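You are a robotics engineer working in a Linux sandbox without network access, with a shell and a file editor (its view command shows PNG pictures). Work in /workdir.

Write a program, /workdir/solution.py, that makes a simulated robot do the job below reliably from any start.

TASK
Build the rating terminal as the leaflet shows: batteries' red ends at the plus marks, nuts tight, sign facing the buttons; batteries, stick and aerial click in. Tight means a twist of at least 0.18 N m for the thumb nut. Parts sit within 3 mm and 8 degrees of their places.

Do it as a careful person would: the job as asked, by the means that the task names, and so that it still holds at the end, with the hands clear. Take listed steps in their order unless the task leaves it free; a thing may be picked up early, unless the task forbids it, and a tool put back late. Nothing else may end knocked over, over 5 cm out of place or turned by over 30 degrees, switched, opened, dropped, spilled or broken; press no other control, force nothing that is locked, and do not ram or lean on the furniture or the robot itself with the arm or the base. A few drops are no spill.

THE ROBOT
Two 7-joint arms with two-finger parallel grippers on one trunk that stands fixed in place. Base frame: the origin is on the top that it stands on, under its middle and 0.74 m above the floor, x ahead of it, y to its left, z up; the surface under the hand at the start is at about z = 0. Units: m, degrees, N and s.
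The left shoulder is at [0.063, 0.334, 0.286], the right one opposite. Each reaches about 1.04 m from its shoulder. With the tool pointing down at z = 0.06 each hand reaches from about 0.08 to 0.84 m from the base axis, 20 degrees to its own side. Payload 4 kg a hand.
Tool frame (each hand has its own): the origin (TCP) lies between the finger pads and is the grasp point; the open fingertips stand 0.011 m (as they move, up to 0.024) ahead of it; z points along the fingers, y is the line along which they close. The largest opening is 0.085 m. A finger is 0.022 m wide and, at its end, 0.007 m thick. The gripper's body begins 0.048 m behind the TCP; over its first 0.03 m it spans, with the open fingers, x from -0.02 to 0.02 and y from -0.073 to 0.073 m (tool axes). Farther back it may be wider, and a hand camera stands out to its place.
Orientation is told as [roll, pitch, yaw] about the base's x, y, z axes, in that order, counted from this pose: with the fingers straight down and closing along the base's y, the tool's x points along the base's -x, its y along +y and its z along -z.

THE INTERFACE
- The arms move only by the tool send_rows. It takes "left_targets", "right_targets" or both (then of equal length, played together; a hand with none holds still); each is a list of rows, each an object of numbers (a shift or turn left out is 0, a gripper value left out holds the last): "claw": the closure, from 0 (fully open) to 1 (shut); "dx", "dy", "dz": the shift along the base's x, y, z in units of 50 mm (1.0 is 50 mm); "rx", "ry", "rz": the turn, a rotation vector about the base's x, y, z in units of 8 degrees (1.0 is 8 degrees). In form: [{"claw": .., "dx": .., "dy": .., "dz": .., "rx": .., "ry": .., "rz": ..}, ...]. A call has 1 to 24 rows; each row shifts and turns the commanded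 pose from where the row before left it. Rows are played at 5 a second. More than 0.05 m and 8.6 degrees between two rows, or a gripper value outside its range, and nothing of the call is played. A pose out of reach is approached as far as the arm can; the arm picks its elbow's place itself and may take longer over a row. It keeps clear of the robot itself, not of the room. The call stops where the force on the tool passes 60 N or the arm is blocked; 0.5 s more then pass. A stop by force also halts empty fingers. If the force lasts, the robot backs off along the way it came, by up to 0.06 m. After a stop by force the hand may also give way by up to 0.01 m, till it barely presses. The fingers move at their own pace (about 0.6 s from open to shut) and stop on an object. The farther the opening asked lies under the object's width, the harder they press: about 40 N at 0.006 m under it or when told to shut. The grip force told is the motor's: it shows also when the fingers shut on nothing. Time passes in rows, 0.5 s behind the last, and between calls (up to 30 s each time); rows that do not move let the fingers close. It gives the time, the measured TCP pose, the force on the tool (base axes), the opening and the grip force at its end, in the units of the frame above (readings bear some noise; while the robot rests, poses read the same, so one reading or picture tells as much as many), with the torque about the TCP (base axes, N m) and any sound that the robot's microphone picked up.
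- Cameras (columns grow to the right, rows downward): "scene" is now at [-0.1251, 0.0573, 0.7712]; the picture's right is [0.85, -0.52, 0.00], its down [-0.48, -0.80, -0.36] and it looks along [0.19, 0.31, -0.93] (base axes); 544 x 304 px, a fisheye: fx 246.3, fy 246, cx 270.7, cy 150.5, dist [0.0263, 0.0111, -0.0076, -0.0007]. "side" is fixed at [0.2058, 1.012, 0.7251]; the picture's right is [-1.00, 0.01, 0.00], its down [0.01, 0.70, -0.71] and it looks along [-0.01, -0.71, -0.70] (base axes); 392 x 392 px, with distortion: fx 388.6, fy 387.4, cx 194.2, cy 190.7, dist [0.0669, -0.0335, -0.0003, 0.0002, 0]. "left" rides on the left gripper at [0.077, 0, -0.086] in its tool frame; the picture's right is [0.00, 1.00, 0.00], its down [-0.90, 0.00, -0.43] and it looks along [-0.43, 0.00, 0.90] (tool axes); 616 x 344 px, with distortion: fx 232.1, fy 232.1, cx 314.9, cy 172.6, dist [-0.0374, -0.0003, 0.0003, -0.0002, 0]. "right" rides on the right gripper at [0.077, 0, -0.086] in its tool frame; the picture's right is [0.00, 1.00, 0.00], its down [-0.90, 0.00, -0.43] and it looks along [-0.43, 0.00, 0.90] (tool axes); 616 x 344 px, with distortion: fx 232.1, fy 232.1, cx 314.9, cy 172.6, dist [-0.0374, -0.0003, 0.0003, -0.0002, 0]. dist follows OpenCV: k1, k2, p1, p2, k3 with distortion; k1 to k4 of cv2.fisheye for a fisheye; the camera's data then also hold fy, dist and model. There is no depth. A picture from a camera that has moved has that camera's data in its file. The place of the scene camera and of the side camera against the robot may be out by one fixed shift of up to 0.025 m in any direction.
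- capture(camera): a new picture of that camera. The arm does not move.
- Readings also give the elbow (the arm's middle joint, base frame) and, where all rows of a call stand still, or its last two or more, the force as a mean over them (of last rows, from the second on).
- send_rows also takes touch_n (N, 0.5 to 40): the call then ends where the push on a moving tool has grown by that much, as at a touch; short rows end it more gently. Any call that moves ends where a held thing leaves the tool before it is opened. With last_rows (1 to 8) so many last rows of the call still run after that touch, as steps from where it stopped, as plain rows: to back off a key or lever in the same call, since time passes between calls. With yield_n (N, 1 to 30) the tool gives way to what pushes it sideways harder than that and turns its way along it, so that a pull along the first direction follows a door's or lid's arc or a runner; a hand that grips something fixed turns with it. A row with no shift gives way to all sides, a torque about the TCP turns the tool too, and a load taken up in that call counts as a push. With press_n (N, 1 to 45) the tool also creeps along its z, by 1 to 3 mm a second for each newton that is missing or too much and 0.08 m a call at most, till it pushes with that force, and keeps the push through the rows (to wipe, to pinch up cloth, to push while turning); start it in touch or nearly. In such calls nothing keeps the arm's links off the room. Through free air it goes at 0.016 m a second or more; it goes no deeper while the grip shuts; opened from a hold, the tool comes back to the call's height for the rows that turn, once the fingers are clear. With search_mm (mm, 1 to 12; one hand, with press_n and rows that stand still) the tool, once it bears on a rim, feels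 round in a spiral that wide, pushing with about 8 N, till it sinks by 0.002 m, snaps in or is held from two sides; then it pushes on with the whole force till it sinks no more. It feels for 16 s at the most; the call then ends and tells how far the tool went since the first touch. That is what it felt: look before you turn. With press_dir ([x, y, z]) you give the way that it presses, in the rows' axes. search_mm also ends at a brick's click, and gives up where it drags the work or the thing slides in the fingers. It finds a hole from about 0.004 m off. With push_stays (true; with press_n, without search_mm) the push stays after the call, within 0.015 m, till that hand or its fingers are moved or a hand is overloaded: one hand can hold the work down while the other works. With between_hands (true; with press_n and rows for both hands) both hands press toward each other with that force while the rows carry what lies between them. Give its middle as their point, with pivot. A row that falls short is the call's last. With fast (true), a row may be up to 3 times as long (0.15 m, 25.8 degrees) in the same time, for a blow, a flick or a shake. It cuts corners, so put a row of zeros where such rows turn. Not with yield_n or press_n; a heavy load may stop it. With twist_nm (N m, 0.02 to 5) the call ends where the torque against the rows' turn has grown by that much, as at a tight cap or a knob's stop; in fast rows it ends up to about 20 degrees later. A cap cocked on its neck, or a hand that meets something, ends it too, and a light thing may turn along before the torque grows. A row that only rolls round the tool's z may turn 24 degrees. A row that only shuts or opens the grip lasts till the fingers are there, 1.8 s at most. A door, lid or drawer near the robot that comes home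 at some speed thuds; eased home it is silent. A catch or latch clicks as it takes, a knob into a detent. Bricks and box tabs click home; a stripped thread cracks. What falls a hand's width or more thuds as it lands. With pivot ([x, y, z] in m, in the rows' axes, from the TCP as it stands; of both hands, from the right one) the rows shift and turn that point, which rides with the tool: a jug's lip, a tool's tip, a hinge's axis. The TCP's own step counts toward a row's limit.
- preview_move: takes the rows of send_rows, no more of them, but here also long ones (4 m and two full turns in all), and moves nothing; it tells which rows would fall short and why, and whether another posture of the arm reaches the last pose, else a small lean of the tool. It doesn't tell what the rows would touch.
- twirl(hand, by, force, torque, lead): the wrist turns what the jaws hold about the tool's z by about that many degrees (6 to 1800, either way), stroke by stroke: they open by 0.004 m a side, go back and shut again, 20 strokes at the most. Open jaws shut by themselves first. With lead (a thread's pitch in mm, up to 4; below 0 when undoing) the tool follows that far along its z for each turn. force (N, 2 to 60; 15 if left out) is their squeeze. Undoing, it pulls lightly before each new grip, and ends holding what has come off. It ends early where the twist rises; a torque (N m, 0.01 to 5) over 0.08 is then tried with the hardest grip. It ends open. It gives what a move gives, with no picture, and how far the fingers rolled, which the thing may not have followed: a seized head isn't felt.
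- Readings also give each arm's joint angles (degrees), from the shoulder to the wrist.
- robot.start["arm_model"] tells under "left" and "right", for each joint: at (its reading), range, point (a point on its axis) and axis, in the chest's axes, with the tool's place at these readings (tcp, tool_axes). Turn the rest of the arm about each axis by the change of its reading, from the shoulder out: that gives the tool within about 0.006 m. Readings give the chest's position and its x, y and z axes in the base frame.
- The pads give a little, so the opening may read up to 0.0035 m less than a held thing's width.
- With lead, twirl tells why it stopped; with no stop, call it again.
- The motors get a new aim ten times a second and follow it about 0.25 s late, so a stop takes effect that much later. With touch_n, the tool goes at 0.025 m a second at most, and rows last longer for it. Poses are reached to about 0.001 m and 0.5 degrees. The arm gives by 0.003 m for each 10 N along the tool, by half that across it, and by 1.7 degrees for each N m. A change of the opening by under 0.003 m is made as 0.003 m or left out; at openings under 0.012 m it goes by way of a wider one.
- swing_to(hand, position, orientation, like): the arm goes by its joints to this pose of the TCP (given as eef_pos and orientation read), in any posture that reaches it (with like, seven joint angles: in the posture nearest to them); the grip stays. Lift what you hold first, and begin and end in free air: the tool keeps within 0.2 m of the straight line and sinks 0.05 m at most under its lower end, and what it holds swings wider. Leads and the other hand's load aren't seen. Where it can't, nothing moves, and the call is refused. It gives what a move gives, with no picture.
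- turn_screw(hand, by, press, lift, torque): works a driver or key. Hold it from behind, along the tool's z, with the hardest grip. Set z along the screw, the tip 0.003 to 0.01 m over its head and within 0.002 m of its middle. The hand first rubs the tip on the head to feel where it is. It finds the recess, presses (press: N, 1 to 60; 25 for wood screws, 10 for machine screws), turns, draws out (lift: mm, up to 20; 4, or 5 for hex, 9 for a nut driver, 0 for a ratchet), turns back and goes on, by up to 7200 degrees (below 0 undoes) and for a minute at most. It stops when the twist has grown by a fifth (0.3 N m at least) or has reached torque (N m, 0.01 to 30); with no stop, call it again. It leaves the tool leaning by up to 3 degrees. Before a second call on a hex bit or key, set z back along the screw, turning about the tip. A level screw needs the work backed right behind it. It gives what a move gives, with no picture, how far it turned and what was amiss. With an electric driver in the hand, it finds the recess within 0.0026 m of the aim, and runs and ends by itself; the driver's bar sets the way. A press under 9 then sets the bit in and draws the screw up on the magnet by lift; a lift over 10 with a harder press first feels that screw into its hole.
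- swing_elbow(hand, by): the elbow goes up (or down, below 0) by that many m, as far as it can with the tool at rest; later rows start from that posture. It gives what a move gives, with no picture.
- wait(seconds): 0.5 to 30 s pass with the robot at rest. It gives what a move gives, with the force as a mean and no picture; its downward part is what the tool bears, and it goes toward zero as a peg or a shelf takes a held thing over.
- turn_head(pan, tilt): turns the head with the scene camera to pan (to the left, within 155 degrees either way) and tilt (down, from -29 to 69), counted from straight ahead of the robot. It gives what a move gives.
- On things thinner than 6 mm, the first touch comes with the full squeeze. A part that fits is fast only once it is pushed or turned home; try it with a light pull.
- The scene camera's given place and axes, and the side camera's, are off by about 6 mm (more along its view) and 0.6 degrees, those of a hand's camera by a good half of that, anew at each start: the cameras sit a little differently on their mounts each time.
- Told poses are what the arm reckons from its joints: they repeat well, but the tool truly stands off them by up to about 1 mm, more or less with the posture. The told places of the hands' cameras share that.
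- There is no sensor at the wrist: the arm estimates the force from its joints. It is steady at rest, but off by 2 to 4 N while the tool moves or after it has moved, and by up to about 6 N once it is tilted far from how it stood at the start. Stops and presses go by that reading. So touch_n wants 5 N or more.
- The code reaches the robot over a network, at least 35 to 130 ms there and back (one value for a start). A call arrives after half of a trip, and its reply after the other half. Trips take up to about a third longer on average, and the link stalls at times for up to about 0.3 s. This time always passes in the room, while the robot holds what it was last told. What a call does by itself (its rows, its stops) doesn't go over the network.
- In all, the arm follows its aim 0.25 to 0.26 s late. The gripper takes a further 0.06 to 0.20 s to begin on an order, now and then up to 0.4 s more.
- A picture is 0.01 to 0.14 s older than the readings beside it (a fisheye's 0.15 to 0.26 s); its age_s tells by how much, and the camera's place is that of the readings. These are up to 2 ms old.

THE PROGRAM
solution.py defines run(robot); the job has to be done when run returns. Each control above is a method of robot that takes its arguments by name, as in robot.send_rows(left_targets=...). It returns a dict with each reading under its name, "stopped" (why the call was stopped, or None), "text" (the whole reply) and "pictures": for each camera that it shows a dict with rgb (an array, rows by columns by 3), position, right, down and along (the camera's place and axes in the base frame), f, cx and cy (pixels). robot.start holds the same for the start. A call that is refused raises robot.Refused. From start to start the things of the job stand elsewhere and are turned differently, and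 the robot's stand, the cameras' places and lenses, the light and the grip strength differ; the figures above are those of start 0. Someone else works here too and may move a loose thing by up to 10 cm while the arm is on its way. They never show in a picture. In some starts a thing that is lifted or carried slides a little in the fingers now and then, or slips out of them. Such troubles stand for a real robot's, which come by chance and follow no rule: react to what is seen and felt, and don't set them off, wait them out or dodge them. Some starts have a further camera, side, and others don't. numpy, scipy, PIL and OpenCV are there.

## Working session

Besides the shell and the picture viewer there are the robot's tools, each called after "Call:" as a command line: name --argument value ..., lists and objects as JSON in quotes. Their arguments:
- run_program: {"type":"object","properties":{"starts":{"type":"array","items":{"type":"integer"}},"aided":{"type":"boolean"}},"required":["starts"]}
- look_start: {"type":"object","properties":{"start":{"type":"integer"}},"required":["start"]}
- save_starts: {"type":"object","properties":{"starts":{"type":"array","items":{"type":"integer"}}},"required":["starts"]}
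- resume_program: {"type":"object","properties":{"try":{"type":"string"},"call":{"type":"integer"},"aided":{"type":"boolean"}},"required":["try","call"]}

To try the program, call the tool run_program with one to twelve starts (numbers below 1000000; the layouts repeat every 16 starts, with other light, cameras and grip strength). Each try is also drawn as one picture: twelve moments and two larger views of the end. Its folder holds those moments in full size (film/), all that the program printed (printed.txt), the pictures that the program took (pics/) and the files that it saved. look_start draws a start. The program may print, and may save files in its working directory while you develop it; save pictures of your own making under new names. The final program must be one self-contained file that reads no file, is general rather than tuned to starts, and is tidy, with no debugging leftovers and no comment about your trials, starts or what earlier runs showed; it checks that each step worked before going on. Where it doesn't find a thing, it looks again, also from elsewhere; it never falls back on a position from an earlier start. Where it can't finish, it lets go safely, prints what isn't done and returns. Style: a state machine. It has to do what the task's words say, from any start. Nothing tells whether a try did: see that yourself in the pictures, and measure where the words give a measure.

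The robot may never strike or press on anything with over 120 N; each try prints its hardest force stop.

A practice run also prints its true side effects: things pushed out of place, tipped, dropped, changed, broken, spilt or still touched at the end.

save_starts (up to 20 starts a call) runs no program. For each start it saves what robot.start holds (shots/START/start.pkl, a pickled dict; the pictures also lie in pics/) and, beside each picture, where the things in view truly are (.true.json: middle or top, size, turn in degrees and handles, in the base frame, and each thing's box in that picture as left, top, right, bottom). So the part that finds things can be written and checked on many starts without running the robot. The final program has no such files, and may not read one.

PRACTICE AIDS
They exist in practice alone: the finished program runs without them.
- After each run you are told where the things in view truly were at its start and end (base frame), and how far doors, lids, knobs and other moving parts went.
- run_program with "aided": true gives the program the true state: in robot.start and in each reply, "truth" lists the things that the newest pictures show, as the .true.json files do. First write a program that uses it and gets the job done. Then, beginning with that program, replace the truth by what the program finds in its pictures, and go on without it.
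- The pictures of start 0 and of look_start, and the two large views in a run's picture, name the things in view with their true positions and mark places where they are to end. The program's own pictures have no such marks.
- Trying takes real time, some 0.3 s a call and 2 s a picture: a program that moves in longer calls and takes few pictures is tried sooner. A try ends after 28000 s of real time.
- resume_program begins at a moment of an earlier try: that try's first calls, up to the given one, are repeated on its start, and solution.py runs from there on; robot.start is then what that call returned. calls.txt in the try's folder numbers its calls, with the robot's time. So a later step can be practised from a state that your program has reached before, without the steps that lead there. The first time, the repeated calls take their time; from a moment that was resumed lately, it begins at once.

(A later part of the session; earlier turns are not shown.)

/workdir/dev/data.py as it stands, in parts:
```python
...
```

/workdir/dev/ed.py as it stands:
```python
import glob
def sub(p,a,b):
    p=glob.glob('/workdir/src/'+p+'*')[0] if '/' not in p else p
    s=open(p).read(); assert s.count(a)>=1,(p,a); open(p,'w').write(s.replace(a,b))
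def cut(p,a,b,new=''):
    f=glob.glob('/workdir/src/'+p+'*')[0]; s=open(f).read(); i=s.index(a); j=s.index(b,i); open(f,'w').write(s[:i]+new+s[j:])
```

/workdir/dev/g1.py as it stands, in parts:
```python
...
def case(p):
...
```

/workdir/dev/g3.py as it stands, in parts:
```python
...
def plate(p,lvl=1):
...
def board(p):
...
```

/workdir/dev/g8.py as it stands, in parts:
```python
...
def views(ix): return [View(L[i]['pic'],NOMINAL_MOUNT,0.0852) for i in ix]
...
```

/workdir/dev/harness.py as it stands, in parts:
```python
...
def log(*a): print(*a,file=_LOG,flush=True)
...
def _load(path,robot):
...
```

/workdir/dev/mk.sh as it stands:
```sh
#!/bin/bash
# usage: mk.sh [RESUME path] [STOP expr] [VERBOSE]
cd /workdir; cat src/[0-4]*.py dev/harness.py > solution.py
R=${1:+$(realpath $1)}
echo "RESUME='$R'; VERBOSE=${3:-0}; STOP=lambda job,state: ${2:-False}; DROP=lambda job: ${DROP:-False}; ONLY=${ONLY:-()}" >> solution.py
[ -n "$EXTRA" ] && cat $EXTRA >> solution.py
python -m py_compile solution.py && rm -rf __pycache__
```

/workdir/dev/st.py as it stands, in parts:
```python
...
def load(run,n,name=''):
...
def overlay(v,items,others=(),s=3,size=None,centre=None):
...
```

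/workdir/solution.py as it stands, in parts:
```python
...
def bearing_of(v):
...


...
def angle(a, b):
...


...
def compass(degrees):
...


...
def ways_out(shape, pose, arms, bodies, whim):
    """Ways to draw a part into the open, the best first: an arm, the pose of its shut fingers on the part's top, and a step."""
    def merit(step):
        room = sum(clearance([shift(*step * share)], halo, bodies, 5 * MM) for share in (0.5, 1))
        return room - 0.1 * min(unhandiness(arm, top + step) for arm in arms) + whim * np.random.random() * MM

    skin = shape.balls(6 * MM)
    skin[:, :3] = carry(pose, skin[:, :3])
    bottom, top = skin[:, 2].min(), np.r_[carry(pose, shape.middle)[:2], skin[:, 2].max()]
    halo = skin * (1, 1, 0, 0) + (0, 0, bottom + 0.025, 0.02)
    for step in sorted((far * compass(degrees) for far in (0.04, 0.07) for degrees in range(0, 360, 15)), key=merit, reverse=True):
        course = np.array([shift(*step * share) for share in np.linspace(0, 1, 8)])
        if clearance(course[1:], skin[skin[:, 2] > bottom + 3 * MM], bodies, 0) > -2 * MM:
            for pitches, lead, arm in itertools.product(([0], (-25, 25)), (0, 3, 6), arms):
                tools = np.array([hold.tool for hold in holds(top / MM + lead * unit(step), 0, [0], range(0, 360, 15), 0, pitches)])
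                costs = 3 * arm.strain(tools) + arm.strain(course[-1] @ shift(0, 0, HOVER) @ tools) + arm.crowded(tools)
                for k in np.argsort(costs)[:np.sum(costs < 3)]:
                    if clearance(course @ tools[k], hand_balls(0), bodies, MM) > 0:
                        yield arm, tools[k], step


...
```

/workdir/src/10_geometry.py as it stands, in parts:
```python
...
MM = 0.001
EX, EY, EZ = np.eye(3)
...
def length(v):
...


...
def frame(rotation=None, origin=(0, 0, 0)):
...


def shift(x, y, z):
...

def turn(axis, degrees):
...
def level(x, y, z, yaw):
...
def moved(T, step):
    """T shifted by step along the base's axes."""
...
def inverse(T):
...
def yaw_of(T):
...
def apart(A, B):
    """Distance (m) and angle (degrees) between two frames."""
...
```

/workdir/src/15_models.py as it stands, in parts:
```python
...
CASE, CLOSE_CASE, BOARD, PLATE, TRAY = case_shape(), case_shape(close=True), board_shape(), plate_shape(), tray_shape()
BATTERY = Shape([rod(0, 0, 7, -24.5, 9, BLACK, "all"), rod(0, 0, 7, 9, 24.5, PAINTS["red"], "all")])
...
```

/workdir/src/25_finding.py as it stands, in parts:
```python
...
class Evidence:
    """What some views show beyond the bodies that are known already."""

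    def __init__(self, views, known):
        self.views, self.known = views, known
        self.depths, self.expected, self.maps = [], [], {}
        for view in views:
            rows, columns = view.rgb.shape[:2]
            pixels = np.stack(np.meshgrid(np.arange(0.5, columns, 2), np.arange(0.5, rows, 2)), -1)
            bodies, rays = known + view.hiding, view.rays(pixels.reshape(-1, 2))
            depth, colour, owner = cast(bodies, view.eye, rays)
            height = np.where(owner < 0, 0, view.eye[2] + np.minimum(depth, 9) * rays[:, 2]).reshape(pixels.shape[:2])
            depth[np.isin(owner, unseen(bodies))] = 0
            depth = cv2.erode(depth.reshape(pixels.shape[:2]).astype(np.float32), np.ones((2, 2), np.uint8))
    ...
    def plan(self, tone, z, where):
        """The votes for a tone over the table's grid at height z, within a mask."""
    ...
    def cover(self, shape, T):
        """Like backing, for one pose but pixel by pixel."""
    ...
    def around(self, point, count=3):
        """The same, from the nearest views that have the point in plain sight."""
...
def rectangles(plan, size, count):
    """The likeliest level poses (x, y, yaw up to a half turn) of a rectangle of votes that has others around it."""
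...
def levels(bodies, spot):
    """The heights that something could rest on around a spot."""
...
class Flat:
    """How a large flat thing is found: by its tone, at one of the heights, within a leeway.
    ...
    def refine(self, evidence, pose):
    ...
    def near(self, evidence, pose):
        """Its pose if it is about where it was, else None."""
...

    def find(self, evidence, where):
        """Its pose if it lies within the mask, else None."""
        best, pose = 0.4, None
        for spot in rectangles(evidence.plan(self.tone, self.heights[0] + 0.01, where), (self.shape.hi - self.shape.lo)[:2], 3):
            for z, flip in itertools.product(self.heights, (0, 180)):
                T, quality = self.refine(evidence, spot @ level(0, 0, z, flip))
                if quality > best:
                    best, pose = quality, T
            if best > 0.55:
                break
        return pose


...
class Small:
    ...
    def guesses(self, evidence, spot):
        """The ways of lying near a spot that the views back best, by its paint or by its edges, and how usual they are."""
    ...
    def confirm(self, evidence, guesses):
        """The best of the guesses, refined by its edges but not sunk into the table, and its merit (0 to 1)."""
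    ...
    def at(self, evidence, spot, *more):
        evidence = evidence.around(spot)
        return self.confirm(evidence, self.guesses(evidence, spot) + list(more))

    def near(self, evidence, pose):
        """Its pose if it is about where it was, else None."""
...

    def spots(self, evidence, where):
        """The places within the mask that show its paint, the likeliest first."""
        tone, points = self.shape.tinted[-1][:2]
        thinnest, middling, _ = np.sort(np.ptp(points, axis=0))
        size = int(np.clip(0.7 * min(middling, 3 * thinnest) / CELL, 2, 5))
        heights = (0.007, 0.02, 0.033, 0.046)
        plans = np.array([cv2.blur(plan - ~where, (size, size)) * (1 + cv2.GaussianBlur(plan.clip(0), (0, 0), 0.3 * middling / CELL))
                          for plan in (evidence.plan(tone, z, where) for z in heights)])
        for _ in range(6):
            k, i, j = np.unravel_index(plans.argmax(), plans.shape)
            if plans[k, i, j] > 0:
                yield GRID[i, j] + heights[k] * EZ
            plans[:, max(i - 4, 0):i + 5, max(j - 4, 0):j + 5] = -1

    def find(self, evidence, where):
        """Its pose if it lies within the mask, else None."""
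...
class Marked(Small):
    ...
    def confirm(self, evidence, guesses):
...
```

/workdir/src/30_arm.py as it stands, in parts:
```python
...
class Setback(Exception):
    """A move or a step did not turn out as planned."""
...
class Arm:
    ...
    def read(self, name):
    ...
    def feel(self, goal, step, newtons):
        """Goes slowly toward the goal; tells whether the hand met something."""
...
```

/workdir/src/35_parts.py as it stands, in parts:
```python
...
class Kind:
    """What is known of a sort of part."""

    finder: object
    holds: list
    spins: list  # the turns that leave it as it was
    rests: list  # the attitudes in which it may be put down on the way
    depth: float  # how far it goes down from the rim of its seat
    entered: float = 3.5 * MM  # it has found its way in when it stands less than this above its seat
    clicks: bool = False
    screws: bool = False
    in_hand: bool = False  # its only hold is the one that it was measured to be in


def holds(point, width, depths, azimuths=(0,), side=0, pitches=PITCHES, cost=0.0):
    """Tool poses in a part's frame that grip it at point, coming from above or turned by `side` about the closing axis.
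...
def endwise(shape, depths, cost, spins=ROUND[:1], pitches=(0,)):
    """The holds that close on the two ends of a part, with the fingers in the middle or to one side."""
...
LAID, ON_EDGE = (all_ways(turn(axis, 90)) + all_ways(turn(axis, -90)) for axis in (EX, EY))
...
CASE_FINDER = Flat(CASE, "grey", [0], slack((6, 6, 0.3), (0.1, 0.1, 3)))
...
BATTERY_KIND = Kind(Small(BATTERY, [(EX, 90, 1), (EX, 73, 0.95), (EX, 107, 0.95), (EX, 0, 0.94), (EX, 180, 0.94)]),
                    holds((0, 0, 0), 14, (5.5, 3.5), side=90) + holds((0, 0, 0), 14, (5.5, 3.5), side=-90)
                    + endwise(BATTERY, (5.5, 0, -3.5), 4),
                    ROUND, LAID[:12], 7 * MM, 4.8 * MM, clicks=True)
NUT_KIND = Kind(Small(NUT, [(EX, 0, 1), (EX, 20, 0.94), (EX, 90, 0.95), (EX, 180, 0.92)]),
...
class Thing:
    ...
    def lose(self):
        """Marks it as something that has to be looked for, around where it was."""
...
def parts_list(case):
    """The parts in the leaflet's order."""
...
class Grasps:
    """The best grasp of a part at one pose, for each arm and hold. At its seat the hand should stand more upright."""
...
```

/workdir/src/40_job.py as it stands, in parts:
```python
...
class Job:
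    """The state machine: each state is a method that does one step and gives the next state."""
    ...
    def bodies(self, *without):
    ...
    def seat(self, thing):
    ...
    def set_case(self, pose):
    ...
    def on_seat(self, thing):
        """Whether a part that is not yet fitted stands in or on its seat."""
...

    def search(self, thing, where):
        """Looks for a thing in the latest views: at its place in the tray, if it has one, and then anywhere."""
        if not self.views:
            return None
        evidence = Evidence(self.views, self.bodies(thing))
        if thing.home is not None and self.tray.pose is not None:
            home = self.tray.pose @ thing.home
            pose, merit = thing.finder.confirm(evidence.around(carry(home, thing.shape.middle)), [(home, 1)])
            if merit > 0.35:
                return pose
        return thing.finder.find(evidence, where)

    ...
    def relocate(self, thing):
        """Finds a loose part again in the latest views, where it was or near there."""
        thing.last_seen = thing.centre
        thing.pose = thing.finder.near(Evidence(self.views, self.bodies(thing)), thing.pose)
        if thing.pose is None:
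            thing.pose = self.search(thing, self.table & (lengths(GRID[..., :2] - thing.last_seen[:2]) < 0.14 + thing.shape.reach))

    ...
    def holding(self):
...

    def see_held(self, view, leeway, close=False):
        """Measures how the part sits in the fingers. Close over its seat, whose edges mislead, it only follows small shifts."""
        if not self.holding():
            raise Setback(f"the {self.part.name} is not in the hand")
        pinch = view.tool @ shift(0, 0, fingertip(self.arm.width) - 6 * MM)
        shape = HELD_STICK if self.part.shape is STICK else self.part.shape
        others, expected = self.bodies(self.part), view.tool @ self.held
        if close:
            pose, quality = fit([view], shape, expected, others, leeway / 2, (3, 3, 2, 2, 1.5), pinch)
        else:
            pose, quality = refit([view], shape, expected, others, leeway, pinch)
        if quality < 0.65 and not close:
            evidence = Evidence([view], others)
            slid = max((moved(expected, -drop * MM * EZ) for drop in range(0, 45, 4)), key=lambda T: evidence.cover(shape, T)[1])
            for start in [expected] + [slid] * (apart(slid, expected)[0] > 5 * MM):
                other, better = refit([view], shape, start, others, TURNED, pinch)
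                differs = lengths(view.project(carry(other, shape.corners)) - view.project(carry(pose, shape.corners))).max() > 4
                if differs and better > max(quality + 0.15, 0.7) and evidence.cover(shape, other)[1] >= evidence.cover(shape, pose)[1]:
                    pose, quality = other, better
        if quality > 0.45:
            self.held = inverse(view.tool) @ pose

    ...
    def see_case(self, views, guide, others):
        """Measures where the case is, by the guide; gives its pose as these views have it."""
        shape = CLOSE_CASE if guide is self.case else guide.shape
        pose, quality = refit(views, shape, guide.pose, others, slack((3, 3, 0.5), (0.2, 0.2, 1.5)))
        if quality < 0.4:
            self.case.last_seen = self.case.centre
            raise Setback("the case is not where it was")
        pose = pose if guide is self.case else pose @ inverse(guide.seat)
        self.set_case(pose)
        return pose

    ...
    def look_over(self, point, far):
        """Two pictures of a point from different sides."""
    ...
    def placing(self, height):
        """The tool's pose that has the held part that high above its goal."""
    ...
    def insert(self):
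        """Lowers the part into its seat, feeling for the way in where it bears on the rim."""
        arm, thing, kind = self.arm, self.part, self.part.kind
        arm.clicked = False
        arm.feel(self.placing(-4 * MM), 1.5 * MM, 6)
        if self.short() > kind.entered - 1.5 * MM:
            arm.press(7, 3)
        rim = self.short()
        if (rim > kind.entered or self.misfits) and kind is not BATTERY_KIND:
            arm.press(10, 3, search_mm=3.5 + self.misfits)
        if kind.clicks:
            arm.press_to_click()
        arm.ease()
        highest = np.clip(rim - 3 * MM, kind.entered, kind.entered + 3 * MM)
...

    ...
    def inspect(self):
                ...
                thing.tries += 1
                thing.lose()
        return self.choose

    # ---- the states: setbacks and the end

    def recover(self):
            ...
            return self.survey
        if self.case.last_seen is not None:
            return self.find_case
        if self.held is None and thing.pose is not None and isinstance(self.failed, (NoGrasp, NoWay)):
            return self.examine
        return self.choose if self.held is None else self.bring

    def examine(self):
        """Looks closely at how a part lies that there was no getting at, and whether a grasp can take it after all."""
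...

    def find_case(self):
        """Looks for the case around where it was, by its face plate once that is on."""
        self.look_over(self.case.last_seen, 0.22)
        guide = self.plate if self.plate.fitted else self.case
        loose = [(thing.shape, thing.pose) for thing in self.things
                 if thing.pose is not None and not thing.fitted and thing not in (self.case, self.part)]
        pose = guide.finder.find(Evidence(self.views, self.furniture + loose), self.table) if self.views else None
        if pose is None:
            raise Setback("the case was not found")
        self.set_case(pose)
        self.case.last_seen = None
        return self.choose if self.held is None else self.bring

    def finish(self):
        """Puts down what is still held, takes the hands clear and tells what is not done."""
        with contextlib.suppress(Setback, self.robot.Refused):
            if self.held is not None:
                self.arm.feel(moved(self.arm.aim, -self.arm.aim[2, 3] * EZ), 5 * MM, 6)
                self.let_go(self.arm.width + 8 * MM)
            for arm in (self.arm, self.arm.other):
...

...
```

View /tmp/o.png

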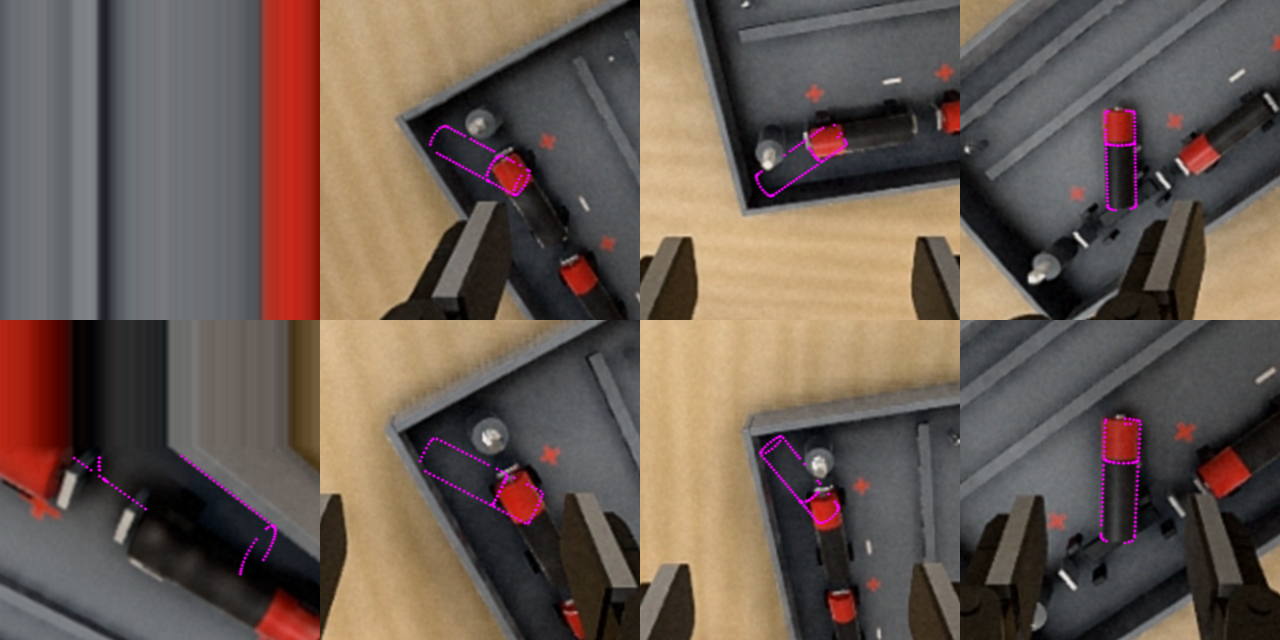

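```bash
cd /workdir; cat > /tmp/a.py <<'E'
exec(open('/workdir/dev/st.py').read())
ims=[]
for n,name in ((203,'recover'),(210,'recover'),(232,'recover'),(239,'draw_out')):
    job=load('044_start86',n,name); t=job.part; S=job.seat(t)
    ev=Evidence(job.views,job.bodies(t)).around(S[:3,3])
    print(n,len(ev.views),'levels',levels(ev.known,S[:3,3]+(0,0.02,0)))
    for dz in (0,3,6):
        T,m=t.finder.confirm(ev,[(moved(S,dz*MM*EZ),1)])
        if T is None: print('   none'); continue
        L=inverse(job.case.pose)@T; sh,px=ev.cover(BATTERY,T); print('  ',dz,L[:3,3]*1e3,L[:3,2],round(m,2),round(sh,2),round(px))
    if t.pose is not None:
        T2,m=t.finder.confirm(ev,[(t.pose,1)]); print('   old',m,ev.cover(BATTERY,t.pose))
    if T is not None:
      for v in ev.views[-2:]:
        ims.append(overlay(v,[(t.shape,T)],job.bodies(t),s=3,size=110))
cv2.imwrite('/tmp/o.png',np.hstack(ims[-4:]))
import re
Q={}
for f in glob.glob('runs/04[234]_*/log.txt'):
    part=None
    for l in open(f):
        m=re.search(r'approach (.*\S)',l)
        if m: part=m[1].split()[-1]
        m=re.search(r'guide q=(\S+) d \[(.*?)\]',l)
        if m and '044_start86' not in f: Q.setdefault(part,[]).append((float(m[1]),np.abs(np.array(m[2].split(),float)).max(),f[5:16]))
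for k,v in Q.items():
    q=np.array([x[0] for x in v]); print(k,len(q),np.percentile(q,[0,1,5,50]),sorted(v)[:3],'maxd',sorted(v,key=lambda x:-x[1])[:2])
E
python /tmp/a.py | sed 's/np.float64//g'
```

```text
203 3 levels [0.01 0.01]
   0 [66.76 31.11 19.28] [0.99 0.11 0.  ] 0.35 0.18 645
   3 [66.92 33.74 22.09] [ 1.    0.08 -0.02] 0.4 0.26 984
   6 [66.69 36.3  24.84] [ 1.    0.07 -0.04] 0.45 0.25 979
   old 0.30225089372162267 ((0.18661929963301513), np.float32(647.569))
210 2 levels [0.01 0.01]
   0 [69.53 36.6  19.44] [ 1.    0.03 -0.01] 0.39 0.17 182
   3 [66.21 35.81 21.89] [ 1.    0.05 -0.02] 0.43 0.17 184
   6 [67.91 34.69 25.  ] [1.   0.01 0.01] 0.37 0.09 98
232 3 levels [0.01 0.01]
   0 [66.41 36.21 19.6 ] [ 1.    0.04 -0.  ] 0.44 0.31 674
   3 [67.39 35.75 22.11] [ 1.    0.05 -0.03] 0.49 0.3 668
   6 [66.84 35.37 24.96] [1.   0.02 0.02] 0.49 0.35 797
   old 0.4539754939756383 ((0.6253855522024168), np.float32(1559.0862))
239 2 levels [0.01 0.01]
   0 [66.34 36.7  19.27] [ 1.    0.02 -0.  ] 0.5 0.31 388
   3 [67.65 35.65 21.75] [ 1.    0.01 -0.  ] 0.47 0.29 369
   6 [66.4  34.9  24.85] [ 1.    0.01 -0.  ] 0.48 0.32 419
   old 0.4525750641263737 ((0.59409667362942), np.float32(718.2629))
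battery 157 [0.7  0.72 0.78 0.88] [(0.7, (1.8), '044_start81'), (0.72, (0.2), '042_start64'), (0.72, (0.6), '043_start79')] maxd [(0.7, (1.8), '044_start81'), (0.83, (1.3), '044_start93')]
board 75 [0.55 0.59 0.64 0.8 ] [(0.55, (1.1), '043_start73'), (0.6, (0.5), '044_start85'), (0.62, (0.5), '044_start82')] maxd [(0.8, (1.2), '044_start81'), (0.55, (1.1), '043_start73')]
button 512 [0.52 0.59 0.63 0.79] [(0.52, (0.5), '043_start76'), (0.57, (0.0), '043_start76'), (0.58, (0.1), '044_start93')] maxd [(0.74, (7.4), '043_start74'), (0.64, (3.9), '043_start74')]
plate 67 [0.67 0.7  0.75 0.9 ] [(0.67, (0.3), '044_start80'), (0.72, (0.9), '043_start73'), (0.73, (0.7), '044_start80')] maxd [(0.87, (3.0), '044_start81'), (0.81, (2.6), '044_start80')]
nut 107 [0.62 0.65 0.7  0.9 ] [(0.62, (0.5), '042_start65'), (0.65, (0.7), '043_start74'), (0.67, (0.3), '044_start80')] maxd [(0.94, (4.5), '042_start65'), (0.91, (3.3), '044_start80')]
stick 55 [0.78 0.78 0.89 0.97] [(0.78, (0.1), '043_start74'), (0.78, (0.4), '043_start72'), (0.88, (0.1), '042_start67')] maxd [(0.97, (2.2), '042_start70'), (0.95, (1.9), '043_start74')]
aerial 49 [0.71 0.75 0.83 0.94] [(0.71, (0.3), '042_start71'), (0.8, (1.7), '042_start71'), (0.83, (0.2), '043_start76')] maxd [(0.95, (3.4), '044_start82'), (0.97, (2.4), '043_start77')]
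sign 135 [0.82 0.83 0.86 0.96] [(0.82, (0.5), '042_start67'), (0.83, (0.4), '044_start91'), (0.84, (0.3), '043_start84')] maxd [(0.9, (1.0), '044_start81'), (0.95, (1.0), '042_start67')]
```

View /tmp/o.png

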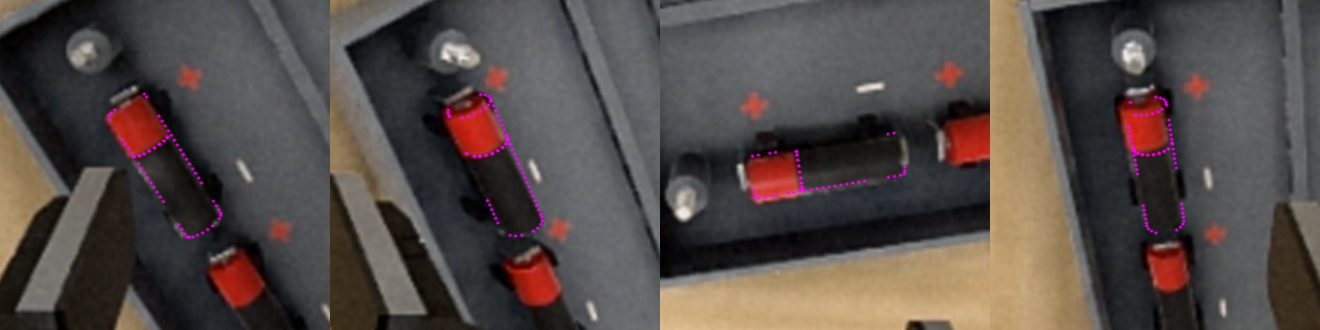

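```bash
cd /workdir; cat > /tmp/e.py <<'E'
exec(open('dev/ed.py').read())
sub('25','''    """What some views show beyond the bodies that are known already."""

    def __init__(self, views, known):
        self.views, self.known = views, known
''','''    """What some views show beyond the bodies that are known already; hints are poses in which the thing sought is hard to see."""

    def __init__(self, views, known, hints=()):
        self.views, self.known, self.hints = views, known, hints
''')
sub('25','''        evidence = evidence.around(spot)
        return self.confirm(evidence, self.guesses(evidence, spot) + list(more))
''','''        evidence = evidence.around(spot)
        hinted = [(pose, 1.6) for pose in evidence.hints if length(pose[:3, 3] - spot) < 1.5 * self.shape.reach]
        return self.confirm(evidence, self.guesses(evidence, spot) + hinted + list(more))
''')
sub('35','''    screws: bool = False
''','''    screws: bool = False
    perches: tuple = ()  # the heights above its seat at which it may come to rest among things of its own colour
''')
sub('35','''ROUND, LAID[:12], 7 * MM, 4.8 * MM, clicks=True)''','''ROUND, LAID[:12], 7 * MM, 4.8 * MM, clicks=True, perches=(0, 3 * MM, 6 * MM))''')
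sub('35','''+ endwise(BATTERY, (5.5, 0, -3.5), 4),''','''+ endwise(BATTERY, (5.5, 0, -3.5), 4),''')
sub('40','''    def search(self, thing, where):
''','''    def evidence(self, thing):
        """What the latest views show of a thing."""
        perches = thing.kind.perches if thing.kind else ()
        return Evidence(self.views, self.bodies(thing), [moved(self.seat(thing), height * EZ) for height in perches])

    def search(self, thing, where):
''')
sub('40','''        evidence = Evidence(self.views, self.bodies(thing))
        if thing.home''','''        evidence = self.evidence(thing)
        if thing.home''')
sub('40','''thing.finder.near(Evidence(self.views, self.bodies(thing)), thing.pose)''','''thing.finder.near(self.evidence(thing), thing.pose)''')
sub('40','''        if quality < 0.4:
            self.case.last_seen = self.case.centre
            raise Setback("the case is not where it was")''','''        if quality < (0.4 if apart(pose, guide.pose)[0] < 6 * MM else 0.72):
            raise Astray("the case is not where it was")''')
sub('40','''        arm.feel(self.placing(-4 * MM), 1.5 * MM, 6)
''','''        arm.feel(self.placing(-4 * MM), 1.5 * MM, 6)
        self.check_hold()
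''')
sub('40','''    def see_held(self, view, leeway, close=False):''','''    def check_hold(self):
        if not self.holding():
            raise Setback(f"the {self.part.name} is not in the hand")

    def see_held(self, view, leeway, close=False):''')
sub('40','''        if not self.holding():
            raise Setback(f"the {self.part.name} is not in the hand")
        pinch''','''        self.check_hold()
        pinch''')
sub('40','''        if self.case.last_seen is not None:
            return self.find_case
        if self.held is None and thing.pose is not None and isinstance(self.failed, (NoGrasp, NoWay)):
            return self.examine
''','''        if self.held is None and thing.pose is not None and isinstance(self.failed, (NoGrasp, NoWay)):
            return self.examine
        if isinstance(self.failed, Astray) or self.misfits == 2 or (self.held is None and thing.tries % 3 == 0):
            return self.find_case
''')
sub('40','''        thing.lose()
        return self.choose

    def find_case(self):''','''        thing.lose()
        return self.find_case

    def find_case(self):''')
cut('40','''    def find_case(self):''','''    def finish(self):''','''    def find_case(self):
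        """Looks whether the case is still where it was or has been shifted; by its face plate once that is on."""
        self.look_over(self.case.centre, 0.22)
        guide, before = self.plate if self.plate.fitted else self.case, self.case.pose
        loose = [(thing.shape, thing.pose) for thing in self.things
                 if thing.pose is not None and not thing.fitted and thing not in (self.case, self.part)]
        found = guide.finder.find(Evidence(self.views, self.furniture + loose), self.table) if self.views else None
        best, now = 0.5, None
        for pose in [before] if found is None else [before, found @ turn(EZ, 180 * (apart(found, before)[1] > 90))]:
            self.set_case(pose)
            pose, quality = guide.finder.refine(self.evidence(guide), guide.pose)
            if quality > best:
                best, now = quality, pose
        self.set_case(before if now is None else now)
        if now is None and isinstance(self.failed, Astray):
            raise Astray("the case was not found")
        return self.choose if self.held is None else self.bring

''')
E
python /tmp/e.py; grep -n "^class .*Setback\|^class Setback" -A3 src/30_arm.py; grep -n "case.last_seen" src/*.py
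```

```text
8:class Setback(Exception):
9-    """A move or a step did not turn out as planned."""
10-
11-
12:class NoWay(Setback):
13-    """An arm cannot get to where it should go."""
14-
15-
16:class NoGrasp(Setback):
17-    """No grasp fits around a part where it lies."""
18-
19-
20:class Stuck(Setback):
21-    """A part stands in its seat but does not go home."""
22-
23-
```

```bash
cd /workdir; cat > /tmp/e.py <<'E'
exec(open('dev/ed.py').read())
sub('30','''class Stuck(Setback):''','''class Astray(Setback):
    """The case is not where it was."""


class Stuck(Setback):''')
E
python /tmp/e.py; cat > /tmp/a.py <<'E'
exec(open('/workdir/dev/st.py').read())
for n,name in ((203,'recover'),(210,'recover'),(232,'recover'),(239,'draw_out')):
    job=load('044_start86',n,name); t=job.part
    T=job.search(t,job.table); L=inverse(job.case.pose)@T; print(n,'search',L[:3,3]*1e3,L[:3,2])
    t.pose=T; job.relocate(t); L=inverse(job.case.pose)@t.pose; print('    near',L[:3,3]*1e3,L[:3,2],job.on_seat(t))
Job.look_over=lambda *a:None
for n,name in ((310,'pick'),(553,'pick'),(639,'pick')):
    job=load('044_start86',n,name); job.held=None; job.find_case(); print(n,job.case.pose[:3,3]*1e3,yaw_of(job.case.pose))
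rng=np.random.default_rng(0)
for d in sorted(glob.glob('runs/044_*')):
    run=os.path.basename(d); S=sorted(os.path.basename(s)[:-4] for s in glob.glob(d+'/states/*.pkl'))
    for i,s in enumerate(S):
        if s.endswith('inspect'):
            nxt=[x for x in S if x.endswith('choose') and int(x[:4])>int(s[:4])]
            if not nxt: continue
            job=_load(f'{d}/states/{nxt[0]}.pkl',None)[0]
            for a,b in zip(job.things[2:],parts_list(job.case)): a.kind,a.finder,a.shape,a.home=b.kind,b.finder,b.shape,b.home
            true=job.case.pose; out=[]
            for dx,dy in ((0,0),(.033,0),(-.05,.06)):
                job.set_case(true@level(dx,dy,0,rng.normal()*5*(dx!=0))); job.failed=None; job.find_case(); out.append(np.round(np.array(apart(job.case.pose,true))*(1e3,1),1))
            print(run,s,job.plate.fitted,len(job.views),*out,flush=True)
E
timeout 560 python /tmp/a.py
```

```text
203 search [66.69 36.3  24.84] [ 1.    0.07 -0.04]
    near [66.69 36.3  24.84] [ 1.    0.07 -0.04] True
210 search [66.21 35.81 21.89] [ 1.    0.05 -0.02]
    near [66.21 35.81 21.89] [ 1.    0.05 -0.02] True
232 search [66.84 35.37 24.96] [1.   0.02 0.02]
    near [66.84 35.37 24.96] [1.   0.02 0.02] True
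239 search [66.4  34.9  24.85] [ 1.    0.01 -0.  ]
    near [66.4  34.9  24.85] [ 1.    0.01 -0.  ] True
310 [318.61  49.47   0.  ] 100.10353514894321
553 [319.85  46.06   0.  ] 100.2517714973386
639 [321.91  37.26   0.  ] 99.73930292170884
044_start80 0429_inspect False 2 [0.5 0.1] [0.5 0.1] [0.5 0.1]
044_start80 0797_inspect True 2 [0.2 0. ] [0.2 0. ] [0.2 0. ]
044_start81 0471_inspect False 2 [0.4 0. ] [33.   4.7] [78.1  3.5]
044_start81 0818_inspect True 2 [0.3 0. ] [0.3 0. ] [0.3 0. ]
044_start82 0387_inspect False 2 [0.4 0. ] [33.   1.1] [78.1  6.2]
044_start82 0644_inspect True 2 [0. 0.] [0. 0.] [0. 0.]
044_start83 0383_inspect False 2 [0.9 0.1] [31.2  0.2] [31.2  0.2]
044_start83 0659_inspect True 2 [0.1 0. ] [0.1 0. ] [0.1 0. ]
044_start85 0384_inspect False 2 [1.2 0.1] [1.2 0.1] [1.2 0.1]
044_start85 0694_inspect True 2 [0.1 0. ] [0.1 0. ] [0.1 0. ]
044_start87 0973_inspect False 2 [0.1 0.1] [0.1 0.1] [0.1 0.1]
044_start87 1302_inspect True 2 [0.1 0. ] [0.1 0. ] [0.1 0. ]
044_start91 0398_inspect False 2 [0.6 0. ] [33.   0.6] [78.1  3.9]
044_start91 0643_inspect True 2 [0.1 0. ] [0.1 0. ] [0.1 0. ]
044_start93 0449_inspect False 2 [0.8 0.2] [33.   3.9] [78.1  1.3]
044_start93 1184_inspect True 2 [0.1 0. ] [0.1 0. ] [0.1 0. ]
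044_start94 0412_inspect False 2 [0.9 0.2] [0.9 0.2] [0.9 0.2]
044_start94 0641_inspect True 2 [0.1 0. ] [0.1 0. ] [0.1 0. ]
```

```bash
cd /workdir; cat > /tmp/a.py <<'E'
exec(open('/workdir/dev/st.py').read())
F=Flat(CASE,"any",[0],CASE_FINDER.leeway)
for d in sorted(glob.glob('runs/04[34]_*')):
    run=os.path.basename(d); S=sorted(os.path.basename(s)[:-4] for s in glob.glob(d+'/states/*.pkl'))
    for i,s in enumerate(S):
        if s.endswith('inspect'):
            nxt=[x for x in S if x.endswith('choose') and int(x[:4])>int(s[:4])]
            if not nxt: continue
            job=_load(f'{d}/states/{nxt[0]}.pkl',None)[0]
            if job.plate.fitted: continue
            for a,b in zip(job.things[2:],parts_list(job.case)): a.kind,a.finder,a.shape,a.home=b.kind,b.finder,b.shape,b.home
            true=job.case.pose; out=[]
            loose = [(thing.shape, thing.pose) for thing in job.things if thing.pose is not None and not thing.fitted and thing not in (job.case, job.part)]
            ev=Evidence(job.views,job.furniture+loose)
            for f,tone,T0 in ((CASE_FINDER,'grey',true),(F,'any',true),(job.board.finder,'green',job.board.pose)):
                T=f.find(ev,job.table); r=list(rectangles(ev.plan(tone,f.heights[0]+.01,job.table),(f.shape.hi-f.shape.lo)[:2],3))
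                out.append((None if T is None else round(apart(T,T0)[0]*1e3), [round(length((x-T0)[:2,3])*1e3) for x in r]))
            print(run,*out,flush=True)
E
timeout 560 python /tmp/a.py
```

```text
043_start72 (0, [1, 25, 49]) (0, [3, 21, 416]) (None, [])
043_start73 (1, [2, 25, 24]) (None, [7, 21, 28]) (None, [])
043_start74 (4, [8, 16, 36]) (4, [8, 338, 16]) (None, [])
043_start75 (0, [1, 24, 37]) (4, [8, 16, 32]) (None, [])
043_start76 (0, [5, 23, 29]) (None, [308, 8, 286]) (None, [])
043_start77 (3, [6, 18, 30]) (None, [11, 14, 345]) (None, [])
043_start79 (8, [8, 17, 8]) (None, [13, 13, 8]) (None, [])
043_start84 (9, [9, 15, 33]) (10, [13, 13, 37]) (None, [])
044_start80 (4, [7, 19, 32]) (36, [12, 14, 36]) (None, [])
044_start81 (None, [14, 35, 15]) (None, [14, 15, 35]) (None, [])
044_start82 (None, [8, 31]) (None, [12, 285, 16]) (None, [])
044_start83 (33, [9, 16, 33]) (33, [9, 16, 33]) (None, [])
044_start85 (1, [6, 25, 25]) (1, [6, 347, 25]) (None, [])
044_start87 (4, [7, 18, 30]) (4, [7, 18, 30]) (None, [])
044_start91 (None, [15, 9, 47]) (None, [15, 382, 11]) (None, [])
044_start93 (36, [12, 13, 37]) (36, [12, 13, 37]) (None, [])
044_start94 (4, [7, 17, 35]) (9, [11, 310, 13]) (None, [])
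```

```bash
cd /workdir; cat > /tmp/e.py <<'E'
exec(open('dev/ed.py').read())
sub('25','''    def find(self, evidence, where):
        """Its pose if it lies within the mask, else None."""
        best, pose = 0.4, None
        for spot in rectangles(evidence.plan(self.tone, self.heights[0] + 0.01, where), (self.shape.hi - self.shape.lo)[:2], 3):
''','''    def spots(self, evidence, where):
        """The level poses within the mask at which its outline would be filled with its tone, the likeliest first."""
        return rectangles(evidence.plan(self.tone, self.heights[0] + 0.01, where), (self.shape.hi - self.shape.lo)[:2], 3)

    def find(self, evidence, where):
        """Its pose if it lies within the mask, else None."""
        best, pose = 0.4, None
        for spot in self.spots(evidence, where):
''')
cut('40','''        found = guide.finder.find(Evidence(self.views, self.furniture + loose)''','''        self.set_case(before if now is None else now)''','''        best, now = 0.5, None
        for spot in [before, *guide.finder.spots(Evidence(self.views, self.furniture + loose), self.table)] if self.views else []:
            if best < 0.75:
                self.set_case(spot @ turn(EZ, 180 * (apart(spot, before)[1] > 90)))
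                pose, quality = refit(self.views, guide.shape, guide.pose, self.bodies(guide), CASE_FINDER.leeway)
                if quality > best:
                    best, now = quality, pose
''')
E
python /tmp/e.py; cat > /tmp/a.py <<'E'
exec(open('/workdir/dev/st.py').read())
Job.look_over=lambda *a:None
import sys
def rf(*a):
    T,q=_refit(*a); Q.append(round(q,2)); return T,q
refit=rf; Q=[]
if sys.argv[1]=='044':
  for n,name in ((310,'pick'),(553,'pick'),(639,'pick')):
    job=load('044_start86',n,name); job.held=None; Q=[]; job.find_case(); print(n,job.case.pose[:3,3]*1e3,yaw_of(job.case.pose),*Q)
rng=np.random.default_rng(0)
for d in sorted(glob.glob(f'runs/{sys.argv[1]}_*')):
    run=os.path.basename(d); S=sorted(os.path.basename(s)[:-4] for s in glob.glob(d+'/states/*.pkl'))
    for i,s in enumerate(S):
        if s.endswith('inspect'):
            nxt=[x for x in S if x.endswith('choose') and int(x[:4])>int(s[:4])]
            if not nxt: continue
            job=_load(f'{d}/states/{nxt[0]}.pkl',None)[0]
            if job.plate.fitted and int(run[-1])%3: continue
            for a,b in zip(job.things[2:],parts_list(job.case)): a.kind,a.finder,a.shape,a.home=b.kind,b.finder,b.shape,b.home
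            true=job.case.pose; out=[]
            for dx,dy in ((0,0),(.033,0),(-.05,.06)):
                Q=[]; job.set_case(true@level(dx,dy,0,rng.normal()*5*(dx!=0))); job.failed=None; job.find_case(); out.append(f'{apart(job.case.pose,true)[0]*1e3:.1f}'+str([float(q) for q in Q]))
            print(run,job.plate.fitted,*out,flush=True)
E
timeout 560 python /tmp/a.py 043 > /tmp/x1 & timeout 560 python /tmp/a.py 044 > /tmp/x2; wait; cat /tmp/x1 /tmp/x2
```

```text
043_start72 False 0.5[0.89] 0.5[0.52, 0.89] 0.5[0.12, 0.89]
043_start73 False 0.8[0.61, 0.59, 0.57, 0.33] 0.8[0.32, 0.59, 0.57, 0.33] 0.8[0.22, 0.59, 0.57, 0.33]
043_start73 True 0.1[0.93] 0.0[0.59, 0.92] 0.0[0.26, 0.92]
043_start74 False 1.1[0.75, 0.73, 0.72, 0.46] 1.1[0.34, 0.73, 0.72, 0.46] 1.1[0.28, 0.73, 0.72, 0.46]
043_start75 False 0.4[0.84] 0.4[0.51, 0.83] 0.4[0.16, 0.83]
043_start76 False 0.3[0.87] 0.3[0.58, 0.85] 0.3[0.23, 0.85]
043_start76 True 0.0[0.92] 0.0[0.22, 0.85] 0.0[0.19, 0.85]
043_start77 False 0.5[0.86] 0.5[0.26, 0.84] 0.5[0.13, 0.84]
043_start79 False 0.4[0.92] 0.4[0.56, 0.89] 0.4[0.16, 0.89]
043_start79 True 0.1[0.91] 42.2[0.56] 78.1[0.18]
043_start84 False 0.6[0.91] 0.6[0.6, 0.85] 0.6[0.19, 0.85]
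310 [319.27  45.69   0.  ] 100.10524314482787 0.56 0.66 0.9
553 [319.75  46.04   0.  ] 100.2569458486554 0.77
639 [321.88  37.26   0.  ] 99.75584144059286 0.54 0.82
044_start80 False 0.5[0.91] 4.6[0.52, 0.65, 0.68, 0.51] 4.6[0.16, 0.65, 0.68, 0.51]
044_start80 True 0.2[0.94] 0.1[0.68, 0.91] 0.1[0.25, 0.91]
044_start81 False 0.4[0.74, 0.24, 0.28, 0.25] 33.0[0.27, 0.24, 0.28, 0.25] 78.1[0.18, 0.24, 0.28, 0.25]
044_start82 False 0.4[0.75] 4.1[0.24, 0.55, 0.27] 4.1[0.14, 0.55, 0.27]
044_start83 False 0.9[0.93] 0.9[0.59, 0.89] 0.9[0.12, 0.89]
044_start83 True 0.0[0.95] 0.0[0.49, 0.92] 0.0[0.14, 0.92]
044_start85 False 1.2[0.65, 0.65, 0.33, 0.35] 1.2[0.22, 0.65, 0.33, 0.35] 1.2[0.17, 0.65, 0.33, 0.35]
044_start87 False 0.1[0.78] 0.1[0.44, 0.75] 0.1[0.1, 0.75]
044_start91 False 0.6[0.81] 0.6[0.42, 0.74, 0.31, 0.21] 0.6[0.12, 0.74, 0.31, 0.21]
044_start93 False 0.8[0.77] 0.8[0.3, 0.73, 0.47, 0.46] 0.8[0.18, 0.73, 0.47, 0.46]
044_start93 True 0.0[0.94] 0.1[0.64, 0.93] 0.1[0.12, 0.93]
044_start94 False 0.9[0.89] 0.9[0.58, 0.86] 0.9[0.21, 0.86]
```

```bash
cd /workdir; cat > /tmp/a.py <<'E'
exec(open('/workdir/dev/st.py').read())
job=load('044_start86',182,'choose'); t=job.part; t.tries=0
def ew(asides,pitches,depths):
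    shape=BATTERY
    return [hold._replace(tool=frame(None, shape.middle) @ turn(EX, 90) @ hold.tool) for aside in asides
            for hold in holds((aside, 0, 0), (shape.hi - shape.lo)[2] / MM, depths, (0, 180), 0, pitches, 4 + abs(aside)/7)]
base=BATTERY_KIND.holds[:28]
for name,H in (('now',BATTERY_KIND.holds),('half',base+ew((0,-3.5,3.5,-7,7),(0,),(5.5,0,-3.5))),('pitch',base+ew((0,-7,7),(0,-30,30),(5.5,0,-3.5)))):
    t.kind=dataclasses.replace(BATTERY_KIND,holds=H); print(name,len(H))
    for y in (53.5,56,59):
        row=[]
        for x in (-100,-67,-35,0,33,50,67,85,103):
            t.pose=job.case.pose@shift(x*MM,y*MM,14.2*MM)@turn(EY,90)
            src=Grasps(t.kind,t.pose,job.arms,job.bodies(t),0)
            best=min((h.cost+src.best(a,i).cost,i) for a in job.arms for i,h in enumerate(H))
            row.append(f'{best[0]:5.1f}/{best[1]:2d}')
        print('  ',y,*row,flush=True)
E
timeout 560 python /tmp/a.py
```

```text
now 46
   53.5   inf/ 0   6.0/31  14.5/33   6.0/31  14.5/33  14.5/33   6.0/31  17.3/33   inf/ 0
   56   inf/ 0   8.3/33  14.2/33   8.3/33  14.2/33  16.8/39   8.3/33  19.3/32   inf/ 0
   59   inf/ 0  13.1/45  17.0/33  12.7/45  17.0/33  17.8/39  13.1/45  18.4/42   inf/ 0
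half 58
   53.5   inf/ 0   6.0/31  14.5/33   6.0/31  14.5/33  14.5/33   6.0/31  17.3/33   inf/ 0
   56   inf/ 0   8.3/33  14.2/33   8.3/33  14.2/33  16.8/51   8.3/33  19.3/32   inf/ 0
   59   inf/ 0   8.3/45  16.4/43   8.3/45  16.4/43  17.8/51   8.3/45  18.0/45   inf/ 0
pitch 82
   53.5   inf/ 0   6.0/37   7.5/33   6.0/37   7.6/33   7.5/33   6.0/37  16.7/78   inf/ 0
   56   inf/ 0   8.0/33   8.2/33   7.6/77   8.3/42   8.2/33   7.2/33  16.2/33   inf/ 0
   59   inf/ 0   6.4/43   8.5/69   6.5/43   8.6/69   8.5/69   6.5/43  15.9/63   inf/ 0
```

```bash
cd /workdir; cat > /tmp/e.py <<'E'
exec(open('dev/ed.py').read())
sub('35','''+ endwise(BATTERY, (5.5, 0, -3.5), 4),''','''+ endwise(BATTERY, (5.5, 0, -3.5), 4, pitches=(0, -30, 30)),''')
sub('35','''    for step in sorted((far * compass(degrees) for far in (0.04, 0.07) for degrees in range(0, 360, 15)), key=merit, reverse=True):
''','''    bearings = bearing_of(pose[:3, 2]) + np.arange(0, 360, 15)
    for step in sorted((far * compass(bearing) for far in (0.04, 0.07) for bearing in bearings), key=merit, reverse=True):
''')
sub('35','''0, [0], range(0, 360, 15), 0, pitches)])''','''0, [0], bearings, 0, pitches)])''')
E
python /tmp/e.py; cat > /tmp/a.py <<'E'
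exec(open('/workdir/dev/st.py').read())
job=load('044_start86',182,'choose'); t=job.part; t.tries=0; job.misfits=0
for x,y in ((103,53.5),(103,58),(-100,56),(85,56),(67,56),(33,56)):
    t.pose=job.case.pose@shift(x*MM,y*MM,14.2*MM)@turn(EY,90); t0=time.time()
    try: m=job.plan(); print(x,y,'plan',round(m.cost,1),np.allclose(m.goal,job.seat(t)),round(time.time()-t0,1))
    except NoGrasp:
        w=next(ways_out(t.shape,t.pose,job.arms,job.bodies(t),0),None); print(x,y,'draw',None if w is None else (w[0].side,job.case.pose[:3,:3].T@w[2]*1e3,round(angle(w[1][:3,2],-EZ))),round(time.time()-t0,1))
E
timeout 560 python /tmp/a.py; dev/mk.sh runs/044_start86/states/0182_choose.pkl "job.parts[2].fitted"; tail -1 solution.py
```

```text
103 53.5 draw ('left', array([-38.64, -10.35,   0.  ]), 0) 20.5
103 58 draw ('left', array([-60.62, -35.  ,   0.  ]), 0) 19.3
-100 56 draw ('left', array([40., -0.,  0.]), 0) 24.3
85 56 plan 17.3 True 13.8
67 56 plan 8.2 True 4.6
33 56 plan 9.2 True 5.3
RESUME='/workdir/runs/044_start86/states/0182_choose.pkl'; VERBOSE=0; STOP=lambda job,state: job.parts[2].fitted; DROP=lambda job: False; ONLY=()
```

Call:
resume_program --try "044_start86" --call 182

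```text
start 86: the program ran to its end; ended at 302 s after 28 calls; force stops 0; side effects: none; picture: runs/045_start86/film.png
truly, at the start (base frame, m): terminal case middle [0.302, 0.067, 0.022], turned 101.0 degrees; switch board middle [0.449, 0.421, 0.02], turned -79.0 degrees; face plate middle [0.267, 0.409, 0.024], turned 180.0 degrees; one-star button middle [0.215, -0.275, 0.02], turned -90.0 degrees; two-star button middle [0.137, 0.014, 0.015], turned -168.0 degrees; three-star button middle [0.046, -0.171, 0.015], turned 70.0 degrees; four-star button middle [0.176, -0.173, 0.015], turned -146.0 degrees; five-star button middle [0.107, -0.162, 0.015], turned -179.0 degrees; counter sign middle [0.38, -0.225, 0.05], turned -90.0 degrees; battery middle [0.3, -0.217, 0.019], turned 179.0 degrees; battery middle [0.316, -0.394, 0.007], turned 1.0 degrees; battery middle [0.444, -0.234, 0.007], turned -124.0 degrees; thumb nut middle [0.271, -0.12, 0.019], turned -106.0 degrees; thumb nut middle [0.315, -0.279, 0.019], turned 136.0 degrees; memory stick middle [0.37, -0.135, 0.025], turned -90.0 degrees; aerial middle [0.37, -0.315, 0.052], turned -90.0 degrees
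truly, at the end (base frame, m): terminal case middle [0.302, 0.067, 0.022], turned 101.0 degrees; switch board middle [0.449, 0.421, 0.02], turned -79.0 degrees; face plate middle [0.267, 0.409, 0.024], turned 180.0 degrees; one-star button middle [0.215, -0.275, 0.02], turned -90.0 degrees; two-star button middle [0.137, 0.014, 0.015], turned -168.0 degrees; three-star button middle [0.046, -0.171, 0.015], turned 70.0 degrees; four-star button middle [0.176, -0.173, 0.015], turned -146.0 degrees; five-star button middle [0.107, -0.162, 0.015], turned -179.0 degrees; counter sign middle [0.38, -0.225, 0.05], turned -90.0 degrees; battery middle [0.279, -0.005, 0.019], turned 102.0 degrees; battery middle [0.255, 0.127, 0.019], turned 102.0 degrees; battery middle [0.267, 0.061, 0.019], turned 102.0 degrees; thumb nut middle [0.271, -0.12, 0.019], turned -106.0 degrees; thumb nut middle [0.315, -0.279, 0.019], turned 136.0 degrees; memory stick middle [0.37, -0.135, 0.025], turned -90.0 degrees; aerial middle [0.37, -0.315, 0.052], turned -90.0 degrees
fitted 3 time 302.4
```

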